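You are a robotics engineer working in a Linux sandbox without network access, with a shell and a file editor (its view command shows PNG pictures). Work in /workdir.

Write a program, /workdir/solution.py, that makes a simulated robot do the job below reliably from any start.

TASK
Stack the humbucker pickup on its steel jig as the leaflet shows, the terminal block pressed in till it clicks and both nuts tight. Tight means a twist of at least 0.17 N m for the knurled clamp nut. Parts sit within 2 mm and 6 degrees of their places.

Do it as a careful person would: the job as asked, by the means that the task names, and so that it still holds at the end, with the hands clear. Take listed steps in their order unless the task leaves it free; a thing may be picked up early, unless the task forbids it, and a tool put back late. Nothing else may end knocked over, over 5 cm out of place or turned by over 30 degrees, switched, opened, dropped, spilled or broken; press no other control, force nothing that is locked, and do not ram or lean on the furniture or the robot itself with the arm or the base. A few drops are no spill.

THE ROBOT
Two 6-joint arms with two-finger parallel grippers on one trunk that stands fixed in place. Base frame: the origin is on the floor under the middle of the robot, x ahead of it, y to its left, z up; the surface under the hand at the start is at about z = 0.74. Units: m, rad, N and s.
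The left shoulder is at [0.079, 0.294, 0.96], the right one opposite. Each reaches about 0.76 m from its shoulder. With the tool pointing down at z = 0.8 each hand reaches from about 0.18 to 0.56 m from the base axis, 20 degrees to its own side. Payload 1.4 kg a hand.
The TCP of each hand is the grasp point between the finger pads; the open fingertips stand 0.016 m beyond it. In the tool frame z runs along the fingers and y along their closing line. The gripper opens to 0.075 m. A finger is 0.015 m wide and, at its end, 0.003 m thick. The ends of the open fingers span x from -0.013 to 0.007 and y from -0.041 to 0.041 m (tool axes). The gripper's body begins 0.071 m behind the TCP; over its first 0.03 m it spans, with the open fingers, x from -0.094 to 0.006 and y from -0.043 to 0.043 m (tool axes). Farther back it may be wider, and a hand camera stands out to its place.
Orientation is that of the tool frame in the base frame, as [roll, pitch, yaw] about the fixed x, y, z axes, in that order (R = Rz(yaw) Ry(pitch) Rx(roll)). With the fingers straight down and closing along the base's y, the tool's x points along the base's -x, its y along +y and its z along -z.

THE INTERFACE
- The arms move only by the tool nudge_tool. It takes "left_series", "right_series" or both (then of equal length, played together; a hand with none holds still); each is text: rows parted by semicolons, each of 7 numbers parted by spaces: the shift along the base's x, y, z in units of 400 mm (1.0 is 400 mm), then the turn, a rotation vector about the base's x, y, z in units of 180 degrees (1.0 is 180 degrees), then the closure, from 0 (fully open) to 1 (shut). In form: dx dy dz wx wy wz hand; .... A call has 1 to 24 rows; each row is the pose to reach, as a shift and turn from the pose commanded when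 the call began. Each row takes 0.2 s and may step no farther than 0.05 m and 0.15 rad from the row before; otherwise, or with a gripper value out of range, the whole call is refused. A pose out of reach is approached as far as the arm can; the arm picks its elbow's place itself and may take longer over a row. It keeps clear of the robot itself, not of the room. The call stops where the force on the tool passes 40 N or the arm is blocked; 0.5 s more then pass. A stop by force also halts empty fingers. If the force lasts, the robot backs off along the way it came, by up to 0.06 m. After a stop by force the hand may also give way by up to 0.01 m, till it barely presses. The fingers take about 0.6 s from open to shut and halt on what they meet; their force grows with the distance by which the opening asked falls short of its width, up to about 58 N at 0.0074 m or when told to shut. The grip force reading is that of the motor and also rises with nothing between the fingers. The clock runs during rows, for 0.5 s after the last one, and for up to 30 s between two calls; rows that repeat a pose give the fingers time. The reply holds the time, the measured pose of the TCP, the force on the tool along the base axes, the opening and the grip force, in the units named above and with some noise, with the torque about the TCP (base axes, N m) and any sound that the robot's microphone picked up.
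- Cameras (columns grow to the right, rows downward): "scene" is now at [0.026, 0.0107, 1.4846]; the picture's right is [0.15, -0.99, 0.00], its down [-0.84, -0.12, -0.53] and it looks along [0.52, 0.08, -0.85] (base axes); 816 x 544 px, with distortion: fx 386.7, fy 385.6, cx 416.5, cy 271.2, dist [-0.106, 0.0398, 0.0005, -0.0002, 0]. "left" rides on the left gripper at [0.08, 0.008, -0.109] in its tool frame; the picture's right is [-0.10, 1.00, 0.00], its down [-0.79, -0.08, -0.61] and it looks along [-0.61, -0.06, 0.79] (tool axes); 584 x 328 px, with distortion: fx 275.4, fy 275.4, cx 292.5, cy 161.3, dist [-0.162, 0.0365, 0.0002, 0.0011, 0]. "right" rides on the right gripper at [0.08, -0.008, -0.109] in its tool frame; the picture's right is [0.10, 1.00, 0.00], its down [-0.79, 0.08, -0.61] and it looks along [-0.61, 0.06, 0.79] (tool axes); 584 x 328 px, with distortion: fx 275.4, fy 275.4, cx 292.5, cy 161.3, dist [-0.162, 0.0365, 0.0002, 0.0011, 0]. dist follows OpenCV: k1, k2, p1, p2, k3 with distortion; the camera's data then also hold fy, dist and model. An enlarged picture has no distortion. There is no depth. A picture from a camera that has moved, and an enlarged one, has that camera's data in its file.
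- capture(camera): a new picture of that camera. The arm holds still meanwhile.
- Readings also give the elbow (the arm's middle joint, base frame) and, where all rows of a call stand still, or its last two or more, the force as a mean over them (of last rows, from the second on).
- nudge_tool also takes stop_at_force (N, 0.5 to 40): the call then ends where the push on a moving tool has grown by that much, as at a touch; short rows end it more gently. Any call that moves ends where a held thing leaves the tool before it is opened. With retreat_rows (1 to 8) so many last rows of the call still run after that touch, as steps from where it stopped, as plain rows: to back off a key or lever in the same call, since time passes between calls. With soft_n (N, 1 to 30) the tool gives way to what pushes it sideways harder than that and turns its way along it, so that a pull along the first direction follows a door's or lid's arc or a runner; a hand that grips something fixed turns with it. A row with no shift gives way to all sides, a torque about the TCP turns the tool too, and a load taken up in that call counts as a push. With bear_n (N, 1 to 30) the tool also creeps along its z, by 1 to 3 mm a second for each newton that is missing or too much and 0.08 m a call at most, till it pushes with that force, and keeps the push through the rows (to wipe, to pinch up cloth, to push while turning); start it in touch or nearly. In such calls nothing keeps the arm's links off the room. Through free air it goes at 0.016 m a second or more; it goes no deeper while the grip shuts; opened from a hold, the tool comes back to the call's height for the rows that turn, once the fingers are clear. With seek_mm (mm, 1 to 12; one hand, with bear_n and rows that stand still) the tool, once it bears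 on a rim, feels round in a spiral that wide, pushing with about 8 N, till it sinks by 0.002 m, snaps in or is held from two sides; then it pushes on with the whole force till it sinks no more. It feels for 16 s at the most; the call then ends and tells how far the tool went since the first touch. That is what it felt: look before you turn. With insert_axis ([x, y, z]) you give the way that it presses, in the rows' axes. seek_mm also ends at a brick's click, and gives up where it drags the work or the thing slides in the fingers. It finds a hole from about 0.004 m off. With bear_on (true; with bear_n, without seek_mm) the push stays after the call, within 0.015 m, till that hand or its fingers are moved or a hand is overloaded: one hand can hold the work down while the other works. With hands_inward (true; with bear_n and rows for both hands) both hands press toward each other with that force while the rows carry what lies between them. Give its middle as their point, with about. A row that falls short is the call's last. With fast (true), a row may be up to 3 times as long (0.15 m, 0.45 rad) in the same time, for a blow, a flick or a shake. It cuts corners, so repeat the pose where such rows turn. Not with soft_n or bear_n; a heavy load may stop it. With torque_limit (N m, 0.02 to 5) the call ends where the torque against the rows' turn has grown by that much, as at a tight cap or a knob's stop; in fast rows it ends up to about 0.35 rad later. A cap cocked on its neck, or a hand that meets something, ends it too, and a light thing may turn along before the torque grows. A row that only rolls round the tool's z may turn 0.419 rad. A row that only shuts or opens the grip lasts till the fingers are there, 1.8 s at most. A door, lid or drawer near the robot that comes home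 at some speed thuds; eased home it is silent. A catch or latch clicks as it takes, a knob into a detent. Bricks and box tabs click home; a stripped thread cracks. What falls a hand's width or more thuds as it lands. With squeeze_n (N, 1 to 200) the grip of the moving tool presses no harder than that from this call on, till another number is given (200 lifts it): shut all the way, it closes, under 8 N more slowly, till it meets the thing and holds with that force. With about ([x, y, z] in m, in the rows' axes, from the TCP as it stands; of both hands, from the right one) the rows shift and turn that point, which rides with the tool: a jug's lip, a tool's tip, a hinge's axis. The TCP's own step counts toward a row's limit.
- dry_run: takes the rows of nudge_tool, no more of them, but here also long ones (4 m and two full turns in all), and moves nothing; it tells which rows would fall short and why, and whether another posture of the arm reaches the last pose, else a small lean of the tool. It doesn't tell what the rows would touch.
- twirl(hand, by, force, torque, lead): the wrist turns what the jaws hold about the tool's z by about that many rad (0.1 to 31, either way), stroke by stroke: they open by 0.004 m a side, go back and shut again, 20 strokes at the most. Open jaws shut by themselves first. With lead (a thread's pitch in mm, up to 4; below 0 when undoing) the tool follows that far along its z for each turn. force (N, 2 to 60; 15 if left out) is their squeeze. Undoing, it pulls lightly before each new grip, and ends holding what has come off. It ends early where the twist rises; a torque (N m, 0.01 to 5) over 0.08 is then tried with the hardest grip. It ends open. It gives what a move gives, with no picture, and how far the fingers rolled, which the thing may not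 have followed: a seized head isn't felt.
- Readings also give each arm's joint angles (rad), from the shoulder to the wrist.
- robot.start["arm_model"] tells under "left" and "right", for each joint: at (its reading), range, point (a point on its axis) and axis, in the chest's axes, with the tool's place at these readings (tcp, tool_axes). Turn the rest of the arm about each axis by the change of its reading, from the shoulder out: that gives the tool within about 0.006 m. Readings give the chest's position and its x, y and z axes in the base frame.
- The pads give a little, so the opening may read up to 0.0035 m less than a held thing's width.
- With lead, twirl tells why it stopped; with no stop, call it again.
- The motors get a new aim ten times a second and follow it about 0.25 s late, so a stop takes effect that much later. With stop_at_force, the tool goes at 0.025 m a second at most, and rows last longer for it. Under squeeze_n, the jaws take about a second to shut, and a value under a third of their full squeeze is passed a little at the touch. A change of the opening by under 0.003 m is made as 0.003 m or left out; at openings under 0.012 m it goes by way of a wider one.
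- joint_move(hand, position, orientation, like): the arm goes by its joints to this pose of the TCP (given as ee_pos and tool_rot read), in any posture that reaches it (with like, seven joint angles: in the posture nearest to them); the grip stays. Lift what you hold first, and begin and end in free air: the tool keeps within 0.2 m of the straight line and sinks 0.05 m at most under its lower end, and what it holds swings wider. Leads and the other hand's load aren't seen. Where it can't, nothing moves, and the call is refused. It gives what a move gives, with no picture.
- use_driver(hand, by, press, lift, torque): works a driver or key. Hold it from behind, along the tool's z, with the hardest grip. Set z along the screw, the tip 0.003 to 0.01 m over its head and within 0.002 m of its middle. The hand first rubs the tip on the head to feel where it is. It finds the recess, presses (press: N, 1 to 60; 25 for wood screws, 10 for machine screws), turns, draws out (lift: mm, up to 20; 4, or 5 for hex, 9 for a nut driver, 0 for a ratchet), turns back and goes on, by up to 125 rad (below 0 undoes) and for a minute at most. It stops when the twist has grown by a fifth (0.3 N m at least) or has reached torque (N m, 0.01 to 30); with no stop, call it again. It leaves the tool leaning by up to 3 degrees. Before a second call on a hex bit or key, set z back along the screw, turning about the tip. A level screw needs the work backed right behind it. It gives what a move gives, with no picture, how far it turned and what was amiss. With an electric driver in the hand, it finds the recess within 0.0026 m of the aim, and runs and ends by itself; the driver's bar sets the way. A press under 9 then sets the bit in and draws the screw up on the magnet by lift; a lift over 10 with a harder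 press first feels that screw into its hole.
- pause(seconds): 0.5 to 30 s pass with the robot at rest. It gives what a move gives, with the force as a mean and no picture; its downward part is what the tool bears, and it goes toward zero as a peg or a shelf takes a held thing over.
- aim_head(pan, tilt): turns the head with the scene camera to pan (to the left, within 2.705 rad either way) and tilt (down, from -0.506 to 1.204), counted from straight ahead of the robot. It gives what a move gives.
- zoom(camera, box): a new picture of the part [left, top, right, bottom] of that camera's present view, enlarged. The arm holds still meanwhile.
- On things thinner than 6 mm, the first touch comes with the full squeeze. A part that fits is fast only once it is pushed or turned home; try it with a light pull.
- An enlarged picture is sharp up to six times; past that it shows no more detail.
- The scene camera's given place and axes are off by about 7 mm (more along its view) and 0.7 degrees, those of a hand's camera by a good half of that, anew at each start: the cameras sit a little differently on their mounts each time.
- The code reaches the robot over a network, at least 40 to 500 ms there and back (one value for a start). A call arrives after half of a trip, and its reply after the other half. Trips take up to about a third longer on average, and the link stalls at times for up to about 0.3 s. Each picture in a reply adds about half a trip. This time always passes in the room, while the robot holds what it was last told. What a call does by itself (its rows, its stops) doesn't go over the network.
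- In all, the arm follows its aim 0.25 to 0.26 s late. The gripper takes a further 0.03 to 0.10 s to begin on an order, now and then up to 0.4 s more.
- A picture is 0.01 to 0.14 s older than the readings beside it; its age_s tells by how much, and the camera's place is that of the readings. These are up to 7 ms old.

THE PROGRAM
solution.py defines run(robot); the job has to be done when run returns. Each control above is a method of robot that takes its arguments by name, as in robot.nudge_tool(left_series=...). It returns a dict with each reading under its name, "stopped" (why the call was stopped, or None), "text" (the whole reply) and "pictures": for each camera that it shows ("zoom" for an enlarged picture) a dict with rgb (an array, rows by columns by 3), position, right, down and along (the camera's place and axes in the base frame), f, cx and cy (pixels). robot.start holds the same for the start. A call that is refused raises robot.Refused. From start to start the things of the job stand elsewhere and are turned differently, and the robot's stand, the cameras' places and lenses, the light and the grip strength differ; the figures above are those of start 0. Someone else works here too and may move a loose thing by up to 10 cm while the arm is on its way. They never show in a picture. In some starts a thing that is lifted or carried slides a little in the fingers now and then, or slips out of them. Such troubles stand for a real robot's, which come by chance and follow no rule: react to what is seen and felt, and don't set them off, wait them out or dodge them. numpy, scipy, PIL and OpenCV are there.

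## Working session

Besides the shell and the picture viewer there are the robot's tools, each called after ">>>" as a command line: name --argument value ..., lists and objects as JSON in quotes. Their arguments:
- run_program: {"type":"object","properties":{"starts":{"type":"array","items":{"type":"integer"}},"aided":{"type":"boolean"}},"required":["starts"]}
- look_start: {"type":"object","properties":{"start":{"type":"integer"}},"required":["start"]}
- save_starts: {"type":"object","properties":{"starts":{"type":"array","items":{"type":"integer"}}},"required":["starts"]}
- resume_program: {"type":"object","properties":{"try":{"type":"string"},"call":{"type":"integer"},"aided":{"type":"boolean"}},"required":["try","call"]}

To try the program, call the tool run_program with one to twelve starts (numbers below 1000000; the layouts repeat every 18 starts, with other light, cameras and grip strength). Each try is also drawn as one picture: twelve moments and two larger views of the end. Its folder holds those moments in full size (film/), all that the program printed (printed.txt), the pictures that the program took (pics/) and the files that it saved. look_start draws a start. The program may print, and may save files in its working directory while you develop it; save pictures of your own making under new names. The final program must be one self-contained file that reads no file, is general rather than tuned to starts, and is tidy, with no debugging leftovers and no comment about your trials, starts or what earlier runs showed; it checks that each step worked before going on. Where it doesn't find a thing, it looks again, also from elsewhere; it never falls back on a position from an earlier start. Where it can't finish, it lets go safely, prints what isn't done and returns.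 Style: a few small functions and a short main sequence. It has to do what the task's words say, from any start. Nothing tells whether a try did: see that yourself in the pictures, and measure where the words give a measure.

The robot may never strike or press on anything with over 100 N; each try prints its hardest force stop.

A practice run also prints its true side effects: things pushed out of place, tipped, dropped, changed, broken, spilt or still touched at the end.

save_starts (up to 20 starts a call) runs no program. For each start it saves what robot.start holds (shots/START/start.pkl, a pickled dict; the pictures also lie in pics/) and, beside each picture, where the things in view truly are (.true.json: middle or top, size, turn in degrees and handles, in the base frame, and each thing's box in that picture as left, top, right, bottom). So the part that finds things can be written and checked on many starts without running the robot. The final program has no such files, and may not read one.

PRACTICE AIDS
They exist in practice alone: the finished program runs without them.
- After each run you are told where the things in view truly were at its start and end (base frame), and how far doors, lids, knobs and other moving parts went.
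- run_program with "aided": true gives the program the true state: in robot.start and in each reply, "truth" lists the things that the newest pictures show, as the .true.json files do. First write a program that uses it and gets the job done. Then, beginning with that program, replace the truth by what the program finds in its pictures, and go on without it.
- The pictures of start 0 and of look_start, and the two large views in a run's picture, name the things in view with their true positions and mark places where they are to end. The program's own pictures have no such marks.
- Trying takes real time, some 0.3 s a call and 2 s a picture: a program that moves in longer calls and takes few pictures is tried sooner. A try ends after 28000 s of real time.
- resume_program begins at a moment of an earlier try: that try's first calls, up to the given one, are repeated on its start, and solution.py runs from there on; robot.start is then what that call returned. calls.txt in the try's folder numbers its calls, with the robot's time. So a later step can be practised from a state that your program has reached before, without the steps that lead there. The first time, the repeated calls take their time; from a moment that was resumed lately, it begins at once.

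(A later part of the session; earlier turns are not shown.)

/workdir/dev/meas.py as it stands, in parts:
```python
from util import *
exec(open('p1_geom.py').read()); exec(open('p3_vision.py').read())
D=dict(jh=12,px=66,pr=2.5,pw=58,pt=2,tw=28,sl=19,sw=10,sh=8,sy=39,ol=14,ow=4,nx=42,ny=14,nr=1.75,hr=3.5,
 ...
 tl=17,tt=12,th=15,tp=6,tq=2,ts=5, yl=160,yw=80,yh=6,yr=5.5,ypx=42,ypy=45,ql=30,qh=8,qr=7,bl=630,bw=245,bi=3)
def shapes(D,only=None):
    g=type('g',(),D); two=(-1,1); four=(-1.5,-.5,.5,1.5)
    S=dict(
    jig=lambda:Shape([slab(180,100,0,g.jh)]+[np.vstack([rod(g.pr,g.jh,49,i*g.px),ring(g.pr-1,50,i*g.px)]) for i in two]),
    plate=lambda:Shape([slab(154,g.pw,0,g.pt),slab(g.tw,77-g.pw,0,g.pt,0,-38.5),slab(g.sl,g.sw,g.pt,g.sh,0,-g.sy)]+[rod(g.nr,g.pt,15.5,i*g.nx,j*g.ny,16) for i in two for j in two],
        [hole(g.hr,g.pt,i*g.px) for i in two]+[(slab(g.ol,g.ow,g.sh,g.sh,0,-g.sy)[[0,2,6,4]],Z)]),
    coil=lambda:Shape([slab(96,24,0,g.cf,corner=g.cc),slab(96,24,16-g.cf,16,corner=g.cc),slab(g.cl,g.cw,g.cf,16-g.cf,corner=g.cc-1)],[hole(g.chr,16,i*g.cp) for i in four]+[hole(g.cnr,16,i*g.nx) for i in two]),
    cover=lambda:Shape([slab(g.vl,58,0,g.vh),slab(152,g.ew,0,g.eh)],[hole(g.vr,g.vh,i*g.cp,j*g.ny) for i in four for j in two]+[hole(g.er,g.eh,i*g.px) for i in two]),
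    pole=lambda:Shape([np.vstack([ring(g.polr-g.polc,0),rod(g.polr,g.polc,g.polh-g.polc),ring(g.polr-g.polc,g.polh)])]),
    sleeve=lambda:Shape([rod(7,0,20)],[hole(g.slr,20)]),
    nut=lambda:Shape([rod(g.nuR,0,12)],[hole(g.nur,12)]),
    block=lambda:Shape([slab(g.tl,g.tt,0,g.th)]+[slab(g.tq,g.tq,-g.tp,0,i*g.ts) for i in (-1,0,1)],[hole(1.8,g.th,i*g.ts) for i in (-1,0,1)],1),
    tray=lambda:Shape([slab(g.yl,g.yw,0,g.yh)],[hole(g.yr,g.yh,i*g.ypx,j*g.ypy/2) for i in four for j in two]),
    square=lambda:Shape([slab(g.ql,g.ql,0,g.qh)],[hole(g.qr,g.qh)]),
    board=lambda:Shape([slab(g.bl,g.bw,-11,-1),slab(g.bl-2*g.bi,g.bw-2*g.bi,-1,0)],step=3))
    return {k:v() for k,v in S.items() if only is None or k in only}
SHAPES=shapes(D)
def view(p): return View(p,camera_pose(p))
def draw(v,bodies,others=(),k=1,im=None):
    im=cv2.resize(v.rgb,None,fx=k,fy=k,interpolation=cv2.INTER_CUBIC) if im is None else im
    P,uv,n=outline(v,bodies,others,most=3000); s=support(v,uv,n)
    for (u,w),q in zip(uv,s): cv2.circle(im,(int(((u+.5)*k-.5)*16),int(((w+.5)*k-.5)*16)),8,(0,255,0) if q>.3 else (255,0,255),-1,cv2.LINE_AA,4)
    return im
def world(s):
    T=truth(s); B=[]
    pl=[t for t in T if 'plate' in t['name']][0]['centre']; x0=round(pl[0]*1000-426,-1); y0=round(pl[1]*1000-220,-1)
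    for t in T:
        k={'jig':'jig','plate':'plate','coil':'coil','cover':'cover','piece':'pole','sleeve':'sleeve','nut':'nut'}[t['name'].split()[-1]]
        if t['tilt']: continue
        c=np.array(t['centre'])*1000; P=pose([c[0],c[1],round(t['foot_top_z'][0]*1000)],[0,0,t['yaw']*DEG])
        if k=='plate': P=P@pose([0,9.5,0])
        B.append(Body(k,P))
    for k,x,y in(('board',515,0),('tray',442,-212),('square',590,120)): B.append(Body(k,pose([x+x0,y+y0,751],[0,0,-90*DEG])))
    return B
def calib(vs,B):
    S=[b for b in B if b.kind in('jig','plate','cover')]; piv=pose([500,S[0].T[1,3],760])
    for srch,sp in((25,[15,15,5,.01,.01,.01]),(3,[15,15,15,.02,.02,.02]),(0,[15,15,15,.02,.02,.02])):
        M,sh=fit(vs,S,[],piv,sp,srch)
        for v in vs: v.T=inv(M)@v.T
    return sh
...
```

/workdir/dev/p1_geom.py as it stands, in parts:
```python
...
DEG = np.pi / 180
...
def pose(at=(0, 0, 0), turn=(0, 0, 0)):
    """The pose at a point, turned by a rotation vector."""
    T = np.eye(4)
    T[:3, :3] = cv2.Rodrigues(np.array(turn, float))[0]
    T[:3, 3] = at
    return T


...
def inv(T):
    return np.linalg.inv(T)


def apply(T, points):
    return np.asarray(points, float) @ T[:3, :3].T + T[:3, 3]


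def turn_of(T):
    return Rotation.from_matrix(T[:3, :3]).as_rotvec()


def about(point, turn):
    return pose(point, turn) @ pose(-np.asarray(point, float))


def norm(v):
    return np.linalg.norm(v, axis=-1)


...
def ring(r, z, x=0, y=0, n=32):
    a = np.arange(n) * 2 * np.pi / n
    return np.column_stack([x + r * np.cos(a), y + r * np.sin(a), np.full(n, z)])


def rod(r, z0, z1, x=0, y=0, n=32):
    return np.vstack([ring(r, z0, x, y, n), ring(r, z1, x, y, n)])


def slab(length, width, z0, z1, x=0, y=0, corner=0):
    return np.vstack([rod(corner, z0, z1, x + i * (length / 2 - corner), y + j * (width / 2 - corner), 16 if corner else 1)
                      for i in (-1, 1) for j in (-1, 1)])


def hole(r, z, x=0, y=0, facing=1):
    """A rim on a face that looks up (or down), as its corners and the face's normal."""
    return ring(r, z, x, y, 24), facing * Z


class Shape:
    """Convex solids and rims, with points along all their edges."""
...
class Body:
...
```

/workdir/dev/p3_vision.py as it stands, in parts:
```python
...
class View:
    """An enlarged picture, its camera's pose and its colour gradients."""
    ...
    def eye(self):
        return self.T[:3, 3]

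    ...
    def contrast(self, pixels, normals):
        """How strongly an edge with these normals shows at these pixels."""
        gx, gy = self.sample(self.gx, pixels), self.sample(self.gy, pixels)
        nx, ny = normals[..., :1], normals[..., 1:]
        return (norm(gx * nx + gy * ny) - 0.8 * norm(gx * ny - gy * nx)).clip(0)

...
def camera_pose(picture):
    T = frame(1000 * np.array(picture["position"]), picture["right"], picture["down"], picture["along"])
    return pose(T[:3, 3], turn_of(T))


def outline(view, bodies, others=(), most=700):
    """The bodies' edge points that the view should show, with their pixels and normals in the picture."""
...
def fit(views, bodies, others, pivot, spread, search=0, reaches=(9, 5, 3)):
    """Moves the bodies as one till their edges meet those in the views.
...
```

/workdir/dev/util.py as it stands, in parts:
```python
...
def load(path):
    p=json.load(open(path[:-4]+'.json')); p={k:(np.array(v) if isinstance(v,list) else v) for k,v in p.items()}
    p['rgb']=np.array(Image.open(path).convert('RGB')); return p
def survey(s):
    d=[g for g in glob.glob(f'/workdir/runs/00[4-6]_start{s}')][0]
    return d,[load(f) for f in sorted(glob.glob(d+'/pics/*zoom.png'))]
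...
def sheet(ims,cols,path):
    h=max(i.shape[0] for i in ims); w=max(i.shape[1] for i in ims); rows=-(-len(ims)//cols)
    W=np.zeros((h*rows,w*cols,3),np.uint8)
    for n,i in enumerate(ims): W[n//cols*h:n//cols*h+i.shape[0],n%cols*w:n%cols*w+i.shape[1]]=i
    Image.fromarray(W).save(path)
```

```bash
cd /workdir/dev; python3 - <<'EOF'
s=open('meas.py').read()
s=s.replace("def shapes(","D.update(bl=636,bw=250,bi=3,yl=161.6,yw=81.4,yh=6,ypy=45.2,qh=8,jh=12,ny=13,hr=3.25,chr=5.1,vh=19.2,vr=5.8,er=3.35,cc=5.5)\ndef shapes(",1)
s=s.replace("('board',515,0),('tray',442,-212),('square',590,120)","('board',518.7,0),('tray',441.8,-212.8),('square',595.6,120.3)")
s=s.replace("def view(p): return View(p,camera_pose(p))","""def view(p):
    if 'dist' in p:
        K=np.array([[p['f'],0,p['cx']],[0,p['fy'],p['cy']],[0,0,1]]); K2=K.copy(); K2[1,1]=p['f']
        p={**p,'rgb':cv2.undistort(p['rgb'],K,np.array(p['dist'],float),None,K2)}
    return View(p,camera_pose(p))
def toolpose(r,side): 
    T=np.eye(4); T[:3,:3]=Rotation.from_euler('xyz',r[side+'_tool_rot']).as_matrix(); T[:3,3]=np.array(r[side+'_ee_pos'])*1000; return T
def finger(sg):
    pts=[(x,sg*y,z) for z,x0,x1,t in((16,-5,7,2.6),(-2,-19,7,6),(-71,-72,7,24)) for x in(x0,x1) for y in(0,t)]
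    return Shape([np.array(pts,float)])
FING={1:finger(1),-1:finger(-1)}
def fingers(T,w): return [Body('finger',T@pose([0,s*w/2,0]),FING[s]) for s in(-1,1)]
def locate(v,B,T,w,search=30):
    best=None; T0=v.T.copy(); F=inv(T0)@T
    for ang in np.arange(-6,6.1,2):
        v.T=T0@pose(turn=[0,0,ang*DEG])
        for srch in(search,4):
            M,sh=fit([v],B,fingers(v.T@F,w),v.T@F,[8,8,8,.06,.06,.06],srch,(9,6,4,3)); v.T=inv(M)@v.T
        if best is None or sh>best[0]: best=sh,v.T
    v.T=best[1]; return best[0],v.T@F""")
open('meas.py','w').write(s)
EOF
cat > meas3.py <<'EOF'
from meas import *
log=pickle.load(open('../runs/007_start0/log.pkl','rb'))
B=world(0); d,ps=survey(0); vs=[view(p) for p in ps]; calib(vs,B)
for b in B:
    if b.kind in('coil','cover','pole','nut','sleeve'): M,sh=fit(vs,[b],[c for c in B if c is not b],b.T,[1,1,.05,1e-4,1e-4,.02],2); b.T=M@b.T
pickle.dump([(b.kind,b.T) for b in B],open('w0.pkl','wb'))
ims=[];data=[]
np.set_printoptions(suppress=True,precision=1,linewidth=200)
for l in log:
    if l[0]=='pic' and l[1]=='left':
        v=view(l[3]); T=toolpose(l[2],'left'); sh,Tt=locate(v,B,T,75)
        E=inv(T)@Tt; q=np.array(l[2]['left_joint angles'])[[0,1,3,4,5,6]]
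        print(f'{sh:.2f} q',q/DEG,'base d',Tt[:3,3]-T[:3,3],turn_of(Tt@inv(T))/DEG,'tool',E[:3,3],turn_of(E)/DEG)
        ims.append(draw(v,B+fingers(Tt,75))); data.append((q,T,Tt,sh))
pickle.dump(data,open('d007.pkl','wb'))
sheet([ims[i] for i in(1,4,8,11)],2,'/tmp/a.png')
EOF
time python3 meas3.py
```

```text
Traceback (most recent call last):
  File "/workdir/dev/meas3.py", line 11, in <module>
    v=view(l[3]); T=toolpose(l[2],'left'); sh,Tt=locate(v,B,T,75)
                    ~~~~~~~~^^^^^^^^^^^^^
  File "/workdir/dev/meas.py", line 30, in toolpose
    T=np.eye(4); T[:3,:3]=Rotation.from_euler('xyz',r[side+'_tool_rot']).as_matrix(); T[:3,3]=np.array(r[side+'_ee_pos'])*1000; return T
                                                    ~^^^^^^^^^^^^^^^^^^
KeyError: 'left_tool_rot'

real	0m1.294s
user	0m1.348s
sys	0m0.155s
```

View /tmp/a.png

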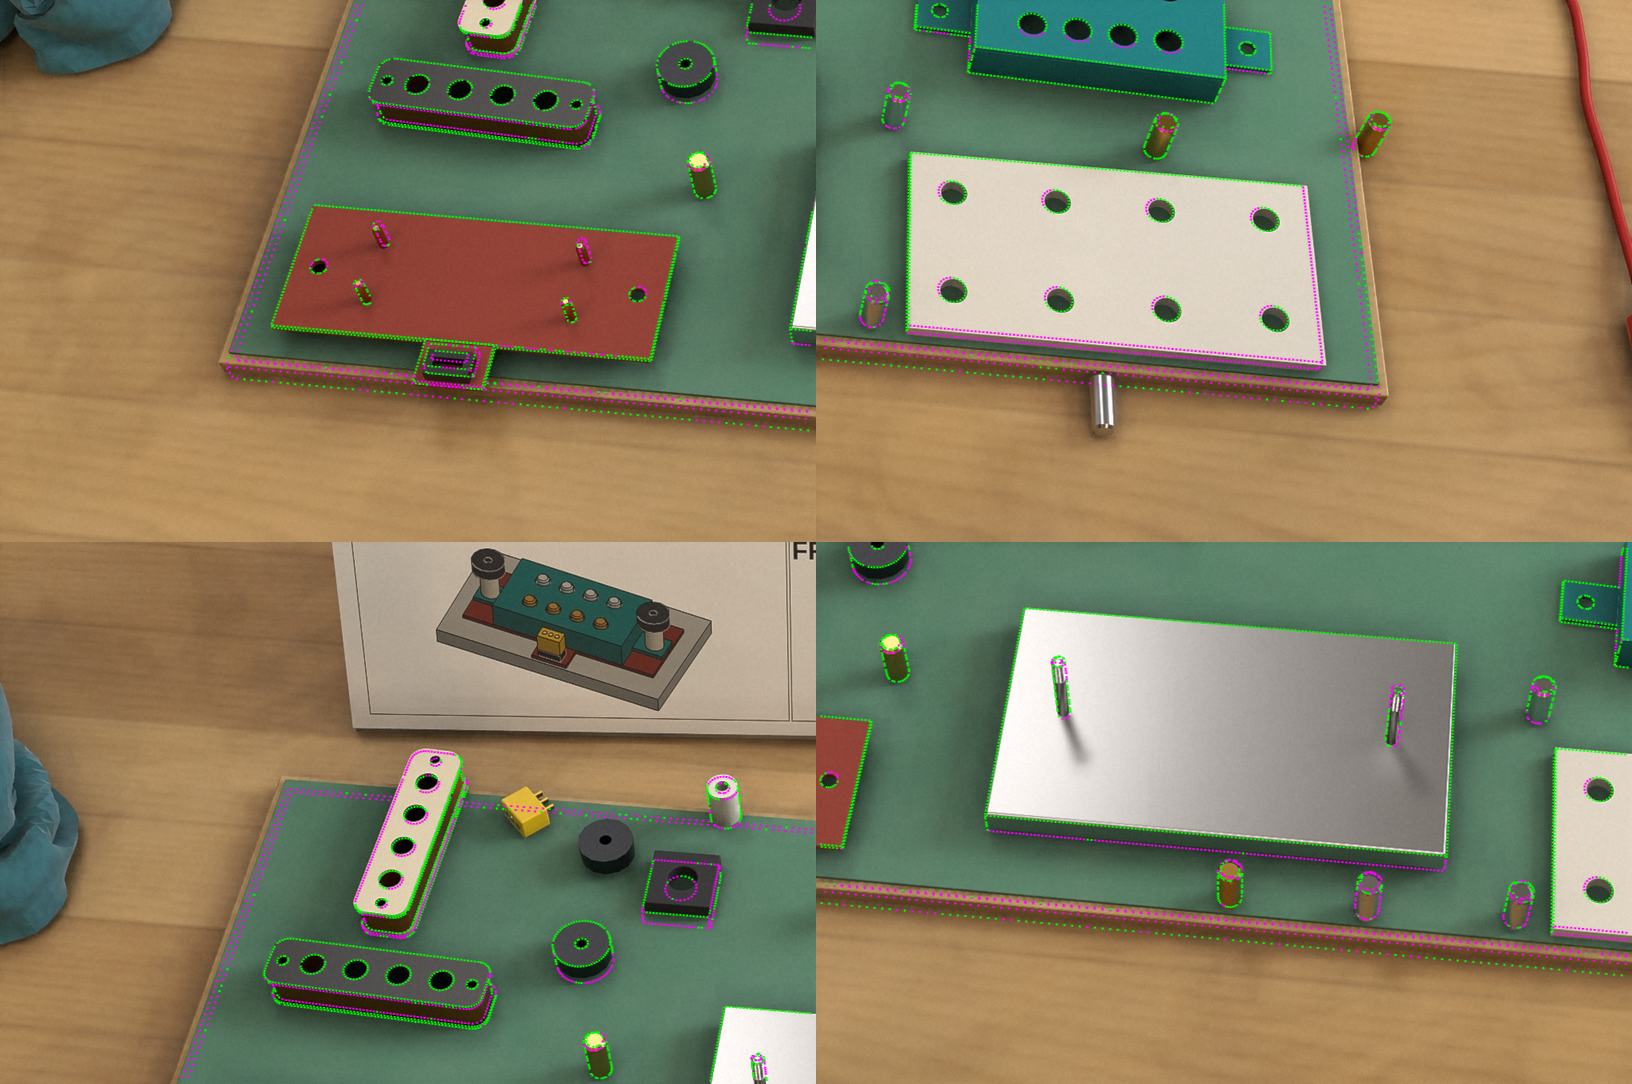

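```bash
cd /workdir/dev; rm -f /tmp/a.png; python3 - <<'EOF'
s=open('meas3.py').read()
s=s.replace("    if l[0]=='pic' and","    if l[0]=='move': last=l[2]\n    if l[0]=='pic' and").replace("toolpose(l[2]","toolpose(last").replace("l[2]['left_joint","last['left_joint")
s+="\nprint([l[2] for l in log if l[0]=='pic'][0])\n"
open('meas3.py','w').write(s)
EOF
time python3 meas3.py
```

```text
0.86 q [  5.1  20.6 106.4  53.4  90.    4.8] base d [-4.2 -1.1 -0.5] [ 0.2 -2.5  0.5] tool [ 4.2 -1.1  0.5] [-0.2 -2.5 -0.5]
0.76 q [ 4.2 36.  91.8 52.1 90.   4.3] base d [-3.7 -1.2 -0.6] [-0.  -2.6  0.3] tool [ 3.7 -1.2  0.6] [ 0.  -2.6 -0.3]
0.82 q [ 3.9 37.3 89.3 43.7 90.6  4. ] base d [-2.6 -1.5 -0.7] [-0.1 -2.4  0.2] tool [ 2.7 -1.5  0.2] [ 0.1 -2.4 -0.2]
0.84 q [ 4.  41.2 83.2 35.9 91.3  3.4] base d [-3.2 -0.9  0.2] [-0.2 -2.5  0.3] tool [ 3.  -0.9 -1.3] [ 0.1 -2.5 -0.3]
0.85 q [ 5.5 43.6 79.  27.3 90.   0.4] base d [-2.9  0.7  1.3] [-0.4 -2.   0.5] tool [ 1.9  0.4 -2.6] [-0.  -2.1 -0.5]
0.79 q [14.2 36.2 86.2 47.9 88.9 34.3] base d [-2.2  0.  -1.1] [ 0.3 -2.6  0.6] tool [2.1 0.9 0.7] [ 0.6 -2.6 -0.4]
0.75 q [ 22.   35.6  87.3  47.2  90.2 -38.2] base d [-4.4  1.7  1.7] [-0.4 -1.5  0.4] tool [ 3.4 -2.7 -2.5] [-1.2 -1.  -0.3]
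0.78 q [33.2 45.8 69.6 54.8 90.7  3.4] base d [-4.5  0.5 -1.2] [-0.4 -2.1  0.3] tool [ 4.3 -1.8  0.5] [-0.8 -2.  -0.2]
0.85 q [28.6 36.5 87.8 30.9 89.3 28.8] base d [-5.1 -2.4 -0.7] [-0.2 -2.1  0.4] tool [ 5.1 -2.4 -0.8] [ 0.1 -2.2  0.1]
0.83 q [ 34.4  36.6  87.4  30.9  91.9 -26.2] base d [-5.2  4.   2. ] [-0.3 -1.2  0.7] tool [ 4.8 -1.8 -4.6] [-1.1 -0.8 -0.5]
0.74 q [36.7 63.4 41.4 87.2 90.4  1.4] base d [-3.2 -0.8 -3.2] [-0.2 -2.3  0.4] tool [ 1.5 -2.6  3.6] [-1.1 -2.  -0.7]
0.83 q [ 17.9  25.  104.3  50.3  89.8  78.2] base d [-2.2 -2.2  0.7] [ 0.6 -2.4  0.3] tool [ 3.1  0.8 -0.7] [ 1.8 -1.7 -0.2]
0.82 q [24.6 32.9 92.3 54.6 89.9  4.4] base d [-3.7  0.3 -0.8] [-0.2 -2.1  0.5] tool [ 3.6 -1.   0.8] [-0.5 -2.1 -0.4]
0.72 q [ 31.8  26.5 102.   51.5  89.9 -68.3] base d [-3.9  3.2  1.9] [ 0.2 -1.7  0.7] tool [ 2.5 -4.4 -1.9] [-1.6  0.5 -0.7]
0.83 q [24.5 32.7 92.4 55.  90.   4.7] base d [-4.  -0.7 -1. ] [-0.2 -2.2  0.3] tool [ 3.5 -2.1  1. ] [-0.6 -2.2 -0.3]
0.86 q [  5.2  20.5 105.8  53.8  90.1   5.1] base d [-4.   0.4 -0.1] [ 0.1 -2.4  0.7] tool [4.  0.4 0.1] [-0.1 -2.4 -0.7]
{'stopped': None, 'text': 'taken', 'taken': ''}
real	0m9.819s
user	0m9.866s
sys	0m0.352s
```

View /tmp/a.png

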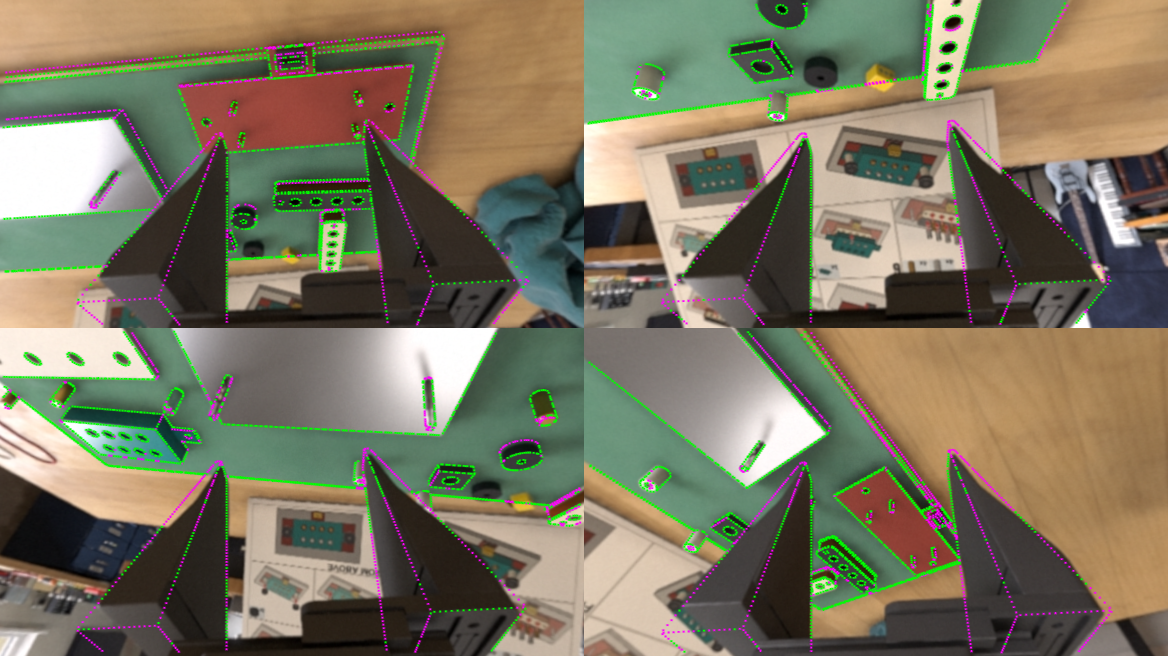

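```bash
cd /workdir/dev; rm -f /tmp/a.png; cat > meas4.py <<'EOF'
from meas import *
np.set_printoptions(suppress=True,precision=1,linewidth=200)
log=pickle.load(open('../runs/009_start0/log.pkl','rb'))
P=[]
for l in log:
    if l[0]=='move': last=l[2]
    else: P.append((l[1],l[3],last))
F=dict(x1=6.,xa=-5.,ta=2.6,zk=-2.,tk=6.,xb=-72.,tb=24.,gap=0.,x2=6.,z0=16.)
def mk(F):
    g=type('g',(),F); xk=g.xa+(g.xb-g.xa)*(g.z0-g.zk)/(g.z0+71); x1k=g.x1+(g.x2-g.x1)*(g.z0-g.zk)/(g.z0+71)
    L=[(g.z0,g.xa,g.x1,g.ta),(g.zk,xk,x1k,g.tk),(-71,g.xb,g.x2,g.tb)]
    for s in(-1,1): FING[s]=Shape([np.array([(x,s*(y+g.gap),z) for z,x0,x1,t in L[i:i+2] for x in(x0,x1) for y in(0,t)],float) for i in(0,1)])
mk(F)
# own views
own=[(view(p),toolpose(r,c),r[c+'_gripper_width']*1000) for c,p,r in P if c=='left' and 'dist' not in p][:3]
side=[(view(p),toolpose(r,'left'),r['left_gripper_width']*1000,toolpose(r,'right')) for c,p,r in P if c=='right' and 'dist' not in p][:4]
print([o[2] for o in own])
from scipy.optimize import minimize
def sc(v,B,o=()):
    P_,uv,n=outline(v,B,o); return np.sqrt(v.contrast(uv,n)).sum()/max(len(uv),1)
off=np.zeros(3)
def ownscore(off): return np.mean([sc(v,fingers(T@pose(off),w)) for v,T,w in own])
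def fitown():
    global off
    ds=[]
    for v,T,w in own:
        M,sh=fit([v],fingers(T@pose(off),w),[],T@pose(off),[3,3,3,1e-4,1e-4,1e-4],4); ds.append((inv(T)@M@T@pose(off))[:3,3])
    print('own',np.array(ds).ravel()); off=np.mean(ds,0); off=minimize(lambda o:-ownscore(o),off,method='Nelder-Mead',options=dict(maxfev=60,initial_simplex=off+np.vstack([np.zeros(3),np.eye(3)*.5]))).x
def fitside(srch):
    for i,(v,T,w,Tr) in enumerate(side):
        M,sh=fit([v],fingers(T,w),fingers(Tr,75),T,[4,3,4,.03,.03,.03],srch); side[i]=(v,M@T,w,Tr)
fitside(15); fitown()
for it in range(3):
    for n in F:
        if n in('x1','z0'): continue
        vals=F[n]+np.arange(-4,5)*(1.5 if n in('xb','zk','tb') else .3); s=[]
        for x in vals:
            mk({**F,n:x}); s.append(ownscore(off)+np.mean([sc(v,fingers(T,w),fingers(Tr,75)) for v,T,w,Tr in side]))
        F[n]=float(vals[np.argmax(s)]); mk(F)
    fitside(2); fitown(); print({k:round(v,1) for k,v in F.items()},off)
sheet([draw(v,fingers(T@pose(off),w)) for v,T,w in own]+[draw(v,fingers(T,w),fingers(Tr,75)) for v,T,w,Tr in side[:3]],2,'/tmp/a.png')
EOF
time python3 meas4.py
```

```text
[0.0, 38.1, 75.1]
own [-3.6  0.4 -4.6 -2.   1.1 -0.6 -3.6  0.3 -0.8]
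own [-5.1  0.2 -2.8 -2.2  1.1 -0.8 -3.8  0.3 -0.9]
{'x1': 6.0, 'xa': -5.0, 'ta': 2.9, 'zk': -2.0, 'tk': 6.0, 'xb': -72.0, 'tb': 25.5, 'gap': 0.0, 'x2': 6.0, 'z0': 16.0} [-4.1  0.4 -1.1]
own [-3.1  0.4 -3.2 -1.5  1.1 -0.2 -3.3  0.3 -0.4]
{'x1': 6.0, 'xa': -5.0, 'ta': 2.0, 'zk': -2.0, 'tk': 5.7, 'xb': -72.0, 'tb': 25.5, 'gap': 0.0, 'x2': 6.0, 'z0': 16.0} [-3.6  0.4 -1. ]
own [-2.7  0.5 -2.  -1.1  1.1  0.1 -3.   0.3 -0.4]
{'x1': 6.0, 'xa': -5.3, 'ta': 2.0, 'zk': -2.0, 'tk': 5.1, 'xb': -72.0, 'tb': 25.5, 'gap': 0.0, 'x2': 6.0, 'z0': 16.0} [-3.1  0.4 -0.8]
real	0m6.347s
user	0m6.397s
sys	0m0.160s
```

View /tmp/a.png

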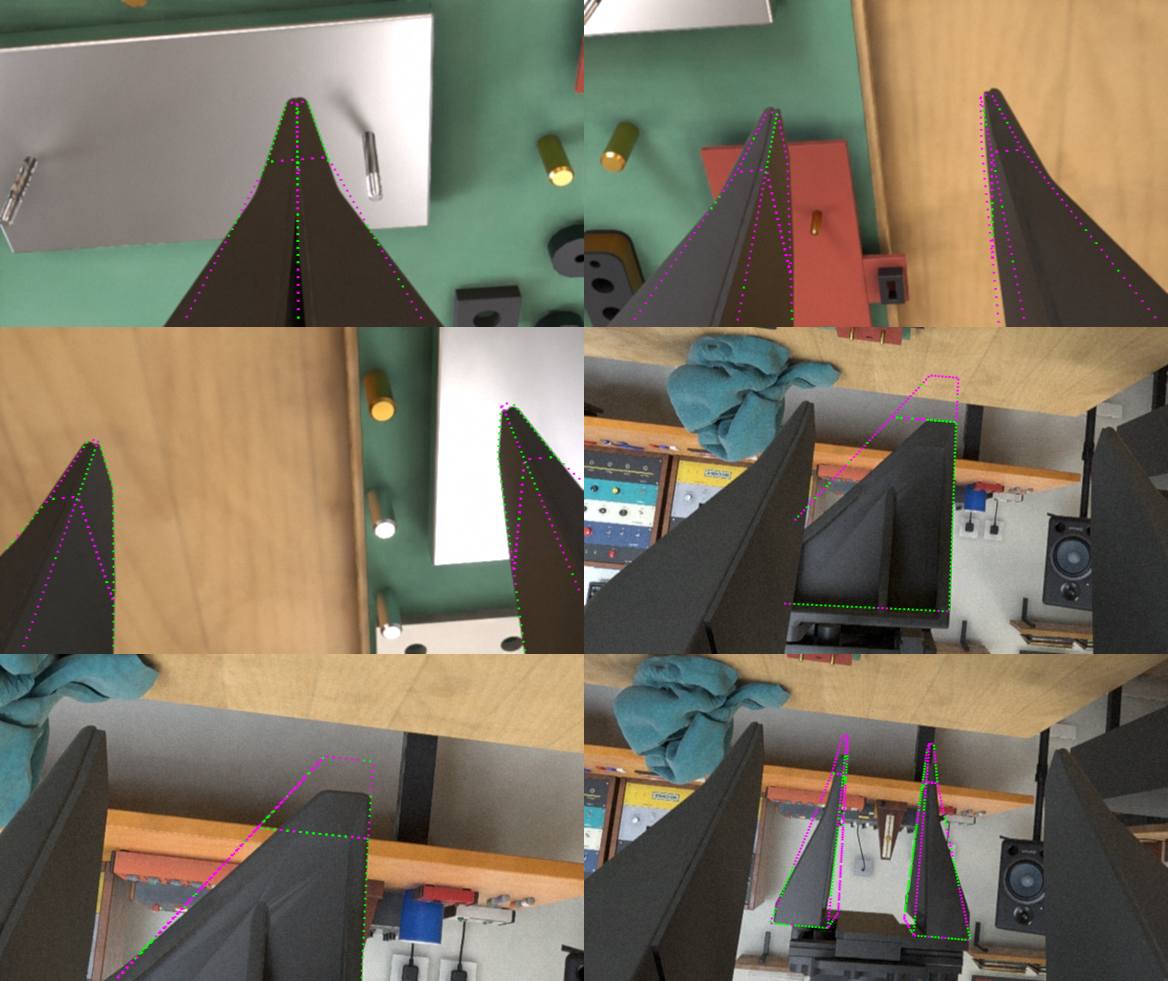

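```bash
cd /workdir
cd dev; cat > p2_parts.py <<'EOF'

# ---------------------------------------------------------------- the things of the job

TWO, FOUR = (-1, 1), (-1.5, -0.5, 0.5, 1.5)
TABLE, MAT = 740.0, 751.0
POST, PIN, ROW, PITCH, SOCKET = 66, 42, 13, 19, -39     # where the posts, pins, coils, poles and the socket are


def chamfered(r, z0, z1, x=0, y=0, edge=1.0, n=32):
    return np.vstack([ring(r - edge, z0, x, y, n), rod(r, z0 + edge, z1 - edge, x, y, n), ring(r - edge, z1, x, y, n)])


def through(r, z0, z1, x=0, y=0):
    return [hole(r, z1, x, y), hole(r, z0, x, y, -1)]


def finger(side):
    levels = [[(x, side * y, z) for x in (-5 - 1.05 * (16 - z), 6) for y in (0, thick)]
              for z, thick in ((16, 2.2), (-10, 7), (-66, 27))]
    return Shape([np.array(levels[0] + levels[1]), np.array(levels[1] + levels[2])])


SHAPES = {
    "board": Shape([slab(636, 250, -11, -1), slab(630, 244, -1, 0)], step=3),
    "tray": Shape([slab(161.6, 81.4, 0, 6)], [hole(5.5, 6, i * 42, j * 22.6) for i in FOUR for j in TWO]),
    "holder": Shape([slab(30, 30, 0, 8)], [hole(7, 8)]),
    "jig": Shape([slab(180, 100, 0, 12)] + [chamfered(2.5, 11, 50, i * POST, n=16) for i in TWO]),
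    "plate": Shape([slab(154, 58, 0, 2), slab(28, 19, 0, 2, 0, -38.5), slab(19, 10, 2, 8, 0, SOCKET)]
                   + [rod(1.75, 2, 15.5, i * PIN, j * ROW, 16) for i in TWO for j in TWO],
                   [hole(3.25, 2, i * POST) for i in TWO] + [(slab(14, 4, 8, 8, 0, SOCKET)[[0, 2, 6, 4]], Z)]),
    "block": Shape([slab(17, 12, 0, 15)] + [slab(2, 2, -6, 0, i * 5) for i in (-1, 0, 1)],
                   [hole(1.8, 15, i * 5) for i in (-1, 0, 1)], step=1),
    "coil": Shape([slab(96, 24, z, z + 1.5, corner=5.5) for z in (0, 14.5)] + [slab(93, 21, 1.5, 14.5, corner=4.5)],
                  sum([through(5.1, 0, 16, i * PITCH) for i in FOUR] + [through(2.35, 0, 16, i * PIN) for i in TWO], [])),
    "pole": Shape([chamfered(4.6, 0, 23)], step=1),
    "cover": Shape([slab(104, 58, 0, 19.2), slab(152, 20, 0, 2.5)],
                   [hole(5.8, 19.2, i * PITCH, j * ROW) for i in FOUR for j in TWO] + [hole(3.35, 2.5, i * POST) for i in TWO]),
    "sleeve": Shape([rod(7, 0, 20)], through(3.1, 0, 20), step=1),
    "nut": Shape([rod(12.4, 0, 12)], through(2.75, 0, 12)),
}
FINGERS = {side: finger(side) for side in TWO}


def fingers(T, opening):
    return [Body("finger", T @ pose([0, side * opening / 2, 0]), FINGERS[side]) for side in TWO]

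EOF
cat > p4_arm.py <<'EOF'

# ---------------------------------------------------------------- the arms

UPPER, FORE, WRIST, TOOL, ELBOW_SET = 264.0, 252.3, 74.1, np.array([44.5, 0, 166.0]), 0.24
LOW = np.array([-2.0, -1.53, ELBOW_SET, -1.535, -1.535, -2.06])
HIGH = np.array([2.0, 2.05, 3.05, 1.535, 1.535, 2.06])
OPEN = 75.0


def joints(base, T):
    """Joint angles for tool poses (any leading axes), and how far they stay from their limits."""
    R = T[..., :3, :3]
    wrist = T[..., :3, 3] - R @ TOOL - base
    swing = np.arctan2(wrist[..., 1], wrist[..., 0])
    c, s = np.cos(swing)[..., None], np.sin(swing)[..., None]
    out, across = c * R[..., 0, :] + s * R[..., 1, :], c * R[..., 1, :] - s * R[..., 0, :]
    pitch = np.arctan2(out[..., 2], R[..., 2, 2]) % (2 * np.pi)
    r, z = norm(wrist[..., :2]) - 20 - WRIST * np.sin(pitch), wrist[..., 2] - WRIST * np.cos(pitch)
    stretch = (r * r + z * z - UPPER ** 2 - FORE ** 2) / (2 * UPPER * FORE)
    bend = np.arccos(stretch.clip(-1, 1))
    shoulder = np.arctan2(r, z) - np.arctan2(FORE * np.sin(bend), UPPER + FORE * np.cos(bend))
    q = np.stack([swing, shoulder, bend + ELBOW_SET, pitch - shoulder - bend - ELBOW_SET,
                  -np.arcsin(across[..., 2].clip(-1, 1)), np.arctan2(across[..., 0], across[..., 1])], -1)
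    return q, np.minimum(q - LOW, HIGH - q).min(-1) - (stretch - 1).clip(0)


def tool_pose(base, q):
    T = pose(base, q[0] * Z) @ pose(20 * X, q[1] * Y) @ pose(UPPER * Z, (q[2] - ELBOW_SET) * Y)
    return T @ pose(FORE * Z, (q[3] + ELBOW_SET) * Y) @ pose(WRIST * Z, q[4] * X) @ pose(turn=q[5] * Z) @ pose(TOOL)


def offset(a, b):
    """The shift and the turn, in the base's axes, that lead from one pose to another."""
    return np.r_[b[:3, 3] - a[:3, 3], turn_of(b @ inv(a))]


def shifted(T, by):
    by = np.r_[by, np.zeros(6 - len(by))]
    return pose(by[:3]) @ about(T[:3, 3], by[3:]) @ T


class Camera:
    def __init__(self, robot, name):
        self.robot, self.name = robot, name
        self.calibrate(robot.start["pictures"][name])

    def calibrate(self, picture):
        self.size = np.array(picture["rgb"].shape[1::-1])
        self.lens = np.array([[picture["f"], 0, picture["cx"]], [0, picture.get("fy", picture["f"]), picture["cy"]], [0, 0, 1]])
        self.dist = np.array(picture.get("dist", np.zeros(5)), float)

    def zoom(self, T, points):
        """A picture, as much enlarged as still shows these points, of the camera at pose T."""
        seen = apply(inv(T), points)
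        seen[:, 2] = np.maximum(seen[:, 2], norm(seen[:, :2]) / 1.6)
        pixels = cv2.projectPoints(seen, np.zeros(3), np.zeros(3), self.lens, self.dist)[0][:, 0].clip(0, self.size)
        half = self.size / 2 * np.clip((np.ptp(pixels, axis=0) / self.size).max(), 1 / 6, 1)
        middle = np.clip((pixels.min(0) + pixels.max(0)) / 2, half, self.size - half)
        box = np.r_[middle - half, middle + half].round().astype(int).tolist()
        return View(self.robot.zoom(camera=self.name, box=box)["pictures"]["zoom"], T)

EOF
cat > x1.py <<'EOF'
import pickle
W0=pickle.load(open('/workdir/dev/w0.pkl','rb')) if 0 else %s
def run(robot):
    np.set_printoptions(suppress=True,precision=1,linewidth=220)
    B=[Body({'square':'holder'}.get(k,k),np.array(T)) for k,T in W0]
    st={'r':robot.start}; side='left'; base=np.array([60,300,960.])
    def read(): 
        r=st['r']; T=np.eye(4); T[:3,:3]=Rotation.from_euler('xyz',r[side+'_tool_rot']).as_matrix(); T[:3,3]=np.array(r[side+'_ee_pos'])*1000; return T
    def rows(R,g=0,**k): st['r']=robot.nudge_tool(**{side+'_series':';'.join(' '.join(f'{v:.6f}' for v in [*(np.array(d[:3])/400),*(np.array(d[3:])/np.pi),g]) for d in R)},**k)
    def go(T,g=0):
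        d=offset(read(),T); n=int(max(1,np.ceil(norm(d[:3])/35),np.ceil(norm(d[3:])/.13))); rows([d*(i+1)/n for i in range(n)],g)
    cam=Camera(robot,side); mount=inv(read())@camera_pose(robot.start['pictures'][side])
    print(joints(base,read())[0].tolist(),robot.start['left_joint angles'])
    tool=lambda p,az,t: pose(p,az*DEG*Z)@pose(turn=(180-t)*DEG*Y)
    go(tool([330,270,900],0,0)); tips=[]
    for w in (75,50,30,20,12,0):
        rows([np.zeros(6)]*2,1-w/75); o=st['r']['left_gripper_width']*1000
        v=cam.zoom(mount,np.array([[6,s*(o/2+12),z] for s in TWO for z in(26,-20)])); tips.append((o,dict(rgb=v.rgb,f=v.f,cx=v.centre[0],cy=v.centre[1]),mount))
    pickle.dump(tips,open('tips.pkl','wb'))
    G=tool([470,270,805],0,15); go(G); go(G)
    E=[np.array([-3,-1,0,0,-2.4*DEG,0])]
    def see(first=False):
        T=shifted(read(),E[0]); v=cam.zoom(T@mount,apply(T,[[0,-70,50],[0,70,50]]))
        for s in ((8,2) if first else (2,)):
            M,sh=fit([v],B,fingers(T,75),T,[3,3,3,.02,.02,.02],s); T=inv(M)@T; v.T=T@mount
        E[0]=offset(read(),T); return T
    T0=see(True); R0=read()
    rng=np.random.default_rng(1)
    q0=joints(base,R0)[0]
    def jd(dq): return offset(tool_pose(base,q0),tool_pose(base,q0+dq))
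    pats={'plain':[np.zeros(6)],
      'spiral':[np.r_[a*np.cos(i*2.2),a*np.sin(i*2.2),a*np.cos(i*2.2+1),0,0,0] for i,a in enumerate(np.linspace(4,0,12))],
      'joint':[jd((-1)**i*a*np.array([1,1,-1.5,1.5,1.5,2])) for i,a in enumerate(np.linspace(.012,0,12))],
      'jointslow':[jd((-1)**(i//2)*a*np.array([1,1,-1.5,1.5,1.5,2])) for i,a in enumerate(np.repeat(np.linspace(.009,0,10),2))],
      'hold':[np.zeros(6)]*12}
    cmd=np.zeros(6)
    for name,pat in pats.items():
        out=[]
        for i in range(7):
            tgt=np.r_[rng.uniform(-2.5,2.5,3),0,0,0]
            rows([tgt-cmd+p for p in pat]); cmd=tgt
            e=offset(T0,see())-cmd; r=offset(R0,read())-cmd; out.append(np.r_[e[:3],e[3:]/DEG,r[:3]])
        out=np.array(out); print(name,'mean',out.mean(0),'sd',out.std(0).round(2).tolist(),'true-read sd',(out[:,:3]-out[:,6:]).std(0).round(2).tolist())
EOF
python3 - <<'EOF'
import pickle
W=[(k,T.round(4).tolist()) for k,T in pickle.load(open('w0.pkl','rb'))]
s=''.join(open(f).read() for f in('p1_geom.py','p2_parts.py','p3_vision.py','p4_arm.py'))+open('x1.py').read().replace('%s',repr(W))
open('../solution.py','w').write(s)
EOF
```

```text
(no output)
```

>>> run_program --starts '[0]'

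```text
start 0: the program ran to its end; ended at 133 s after 86 calls; force stops 0; side effects: none; picture: runs/010_start0/film.png
truly, at the start (base frame, m): potting jig middle [0.475, 0.05, 0.776], turned -90.0 degrees; pickup base plate middle [0.426, 0.27, 0.768], turned -90.0 degrees; pickup coil middle [0.604, 0.295, 0.759], turned -3.0 degrees; pole piece middle [0.495, 0.189, 0.762], turned 76.0 degrees; pole piece middle [0.405, 0.042, 0.762], turned -178.0 degrees; pole piece middle [0.497, -0.184, 0.762], turned -171.0 degrees; pole piece middle [0.514, -0.275, 0.751], turned 46.0 degrees; pickup coil middle [0.525, 0.29, 0.759], turned -93.0 degrees; pole piece middle [0.405, -0.011, 0.762], turned 153.0 degrees; pole piece middle [0.407, -0.068, 0.762], turned -48.0 degrees; pole piece middle [0.383, -0.16, 0.745], turned 91.0 degrees; pole piece middle [0.501, -0.075, 0.762], turned 122.0 degrees; pickup cover middle [0.555, -0.16, 0.761], turned -93.0 degrees; clamp sleeve middle [0.64, 0.158, 0.761], turned -34.0 degrees; clamp sleeve middle [0.59, 0.086, 0.761], turned -22.0 degrees; knurled clamp nut middle [0.552, 0.207, 0.757], turned 102.0 degrees
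truly, at the end (base frame, m): potting jig middle [0.475, 0.05, 0.776], turned -90.0 degrees; pickup base plate middle [0.426, 0.27, 0.768], turned -90.0 degrees; pickup coil middle [0.604, 0.295, 0.759], turned -3.0 degrees; pole piece middle [0.495, 0.189, 0.762], turned 76.0 degrees; pole piece middle [0.405, 0.042, 0.762], turned -178.0 degrees; pole piece middle [0.497, -0.184, 0.762], turned -171.0 degrees; pole piece middle [0.514, -0.275, 0.751], turned 46.0 degrees; pickup coil middle [0.525, 0.29, 0.759], turned -93.0 degrees; pole piece middle [0.405, -0.011, 0.762], turned 153.0 degrees; pole piece middle [0.407, -0.068, 0.762], turned -48.0 degrees; pole piece middle [0.383, -0.16, 0.745], turned 91.0 degrees; pole piece middle [0.501, -0.075, 0.762], turned 122.0 degrees; pickup cover middle [0.555, -0.16, 0.761], turned -93.0 degrees; clamp sleeve middle [0.64, 0.158, 0.761], turned -34.0 degrees; clamp sleeve middle [0.59, 0.086, 0.761], turned -22.0 degrees; knurled clamp nut middle [0.552, 0.207, 0.757], turned 102.0 degrees
[-0.29282385670291067, 0.25501601049300593, 1.5807064439270408, 1.309622310966602, 0.004881477352598794, -0.29241633400174116] [0.293, 0.253, 0.0, 1.581, 1.311, 1.567, 0.293]
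plain mean [-1.2  0.5 -3.2  0.   0.2  0.1 -1.2  0.5 -3.2] sd [0.85, 1.35, 1.73, 0.06, 0.23, 0.08, 0.75, 0.83, 1.57] true-read sd [0.15, 0.68, 0.19]
spiral mean [-1.4  0.8 -3.6  0.1  0.4  0.2 -1.4  0.5 -3.5] sd [0.32, 0.35, 0.79, 0.09, 0.08, 0.07, 0.29, 0.43, 0.68] true-read sd [0.1, 0.3, 0.17]
joint mean [-1.   1.4 -2.8  0.   0.5  0.2 -1.1  0.9 -2.7] sd [0.64, 0.57, 0.42, 0.06, 0.09, 0.08, 0.54, 0.32, 0.39] true-read sd [0.17, 0.35, 0.14]
jointslow mean [-0.8  1.3 -3.1  0.1  0.4  0.3 -0.9  0.8 -2.9] sd [0.69, 0.38, 0.66, 0.17, 0.14, 0.09, 0.67, 0.4, 0.6] true-read sd [0.06, 0.32, 0.13]
hold mean [-2.   2.3 -3.9 -0.   0.5  0.2 -2.1  1.7 -3.7] sd [1.02, 1.19, 1.18, 0.04, 0.17, 0.03, 1.0, 0.67, 1.2] true-read sd [0.08, 0.58, 0.09]
```

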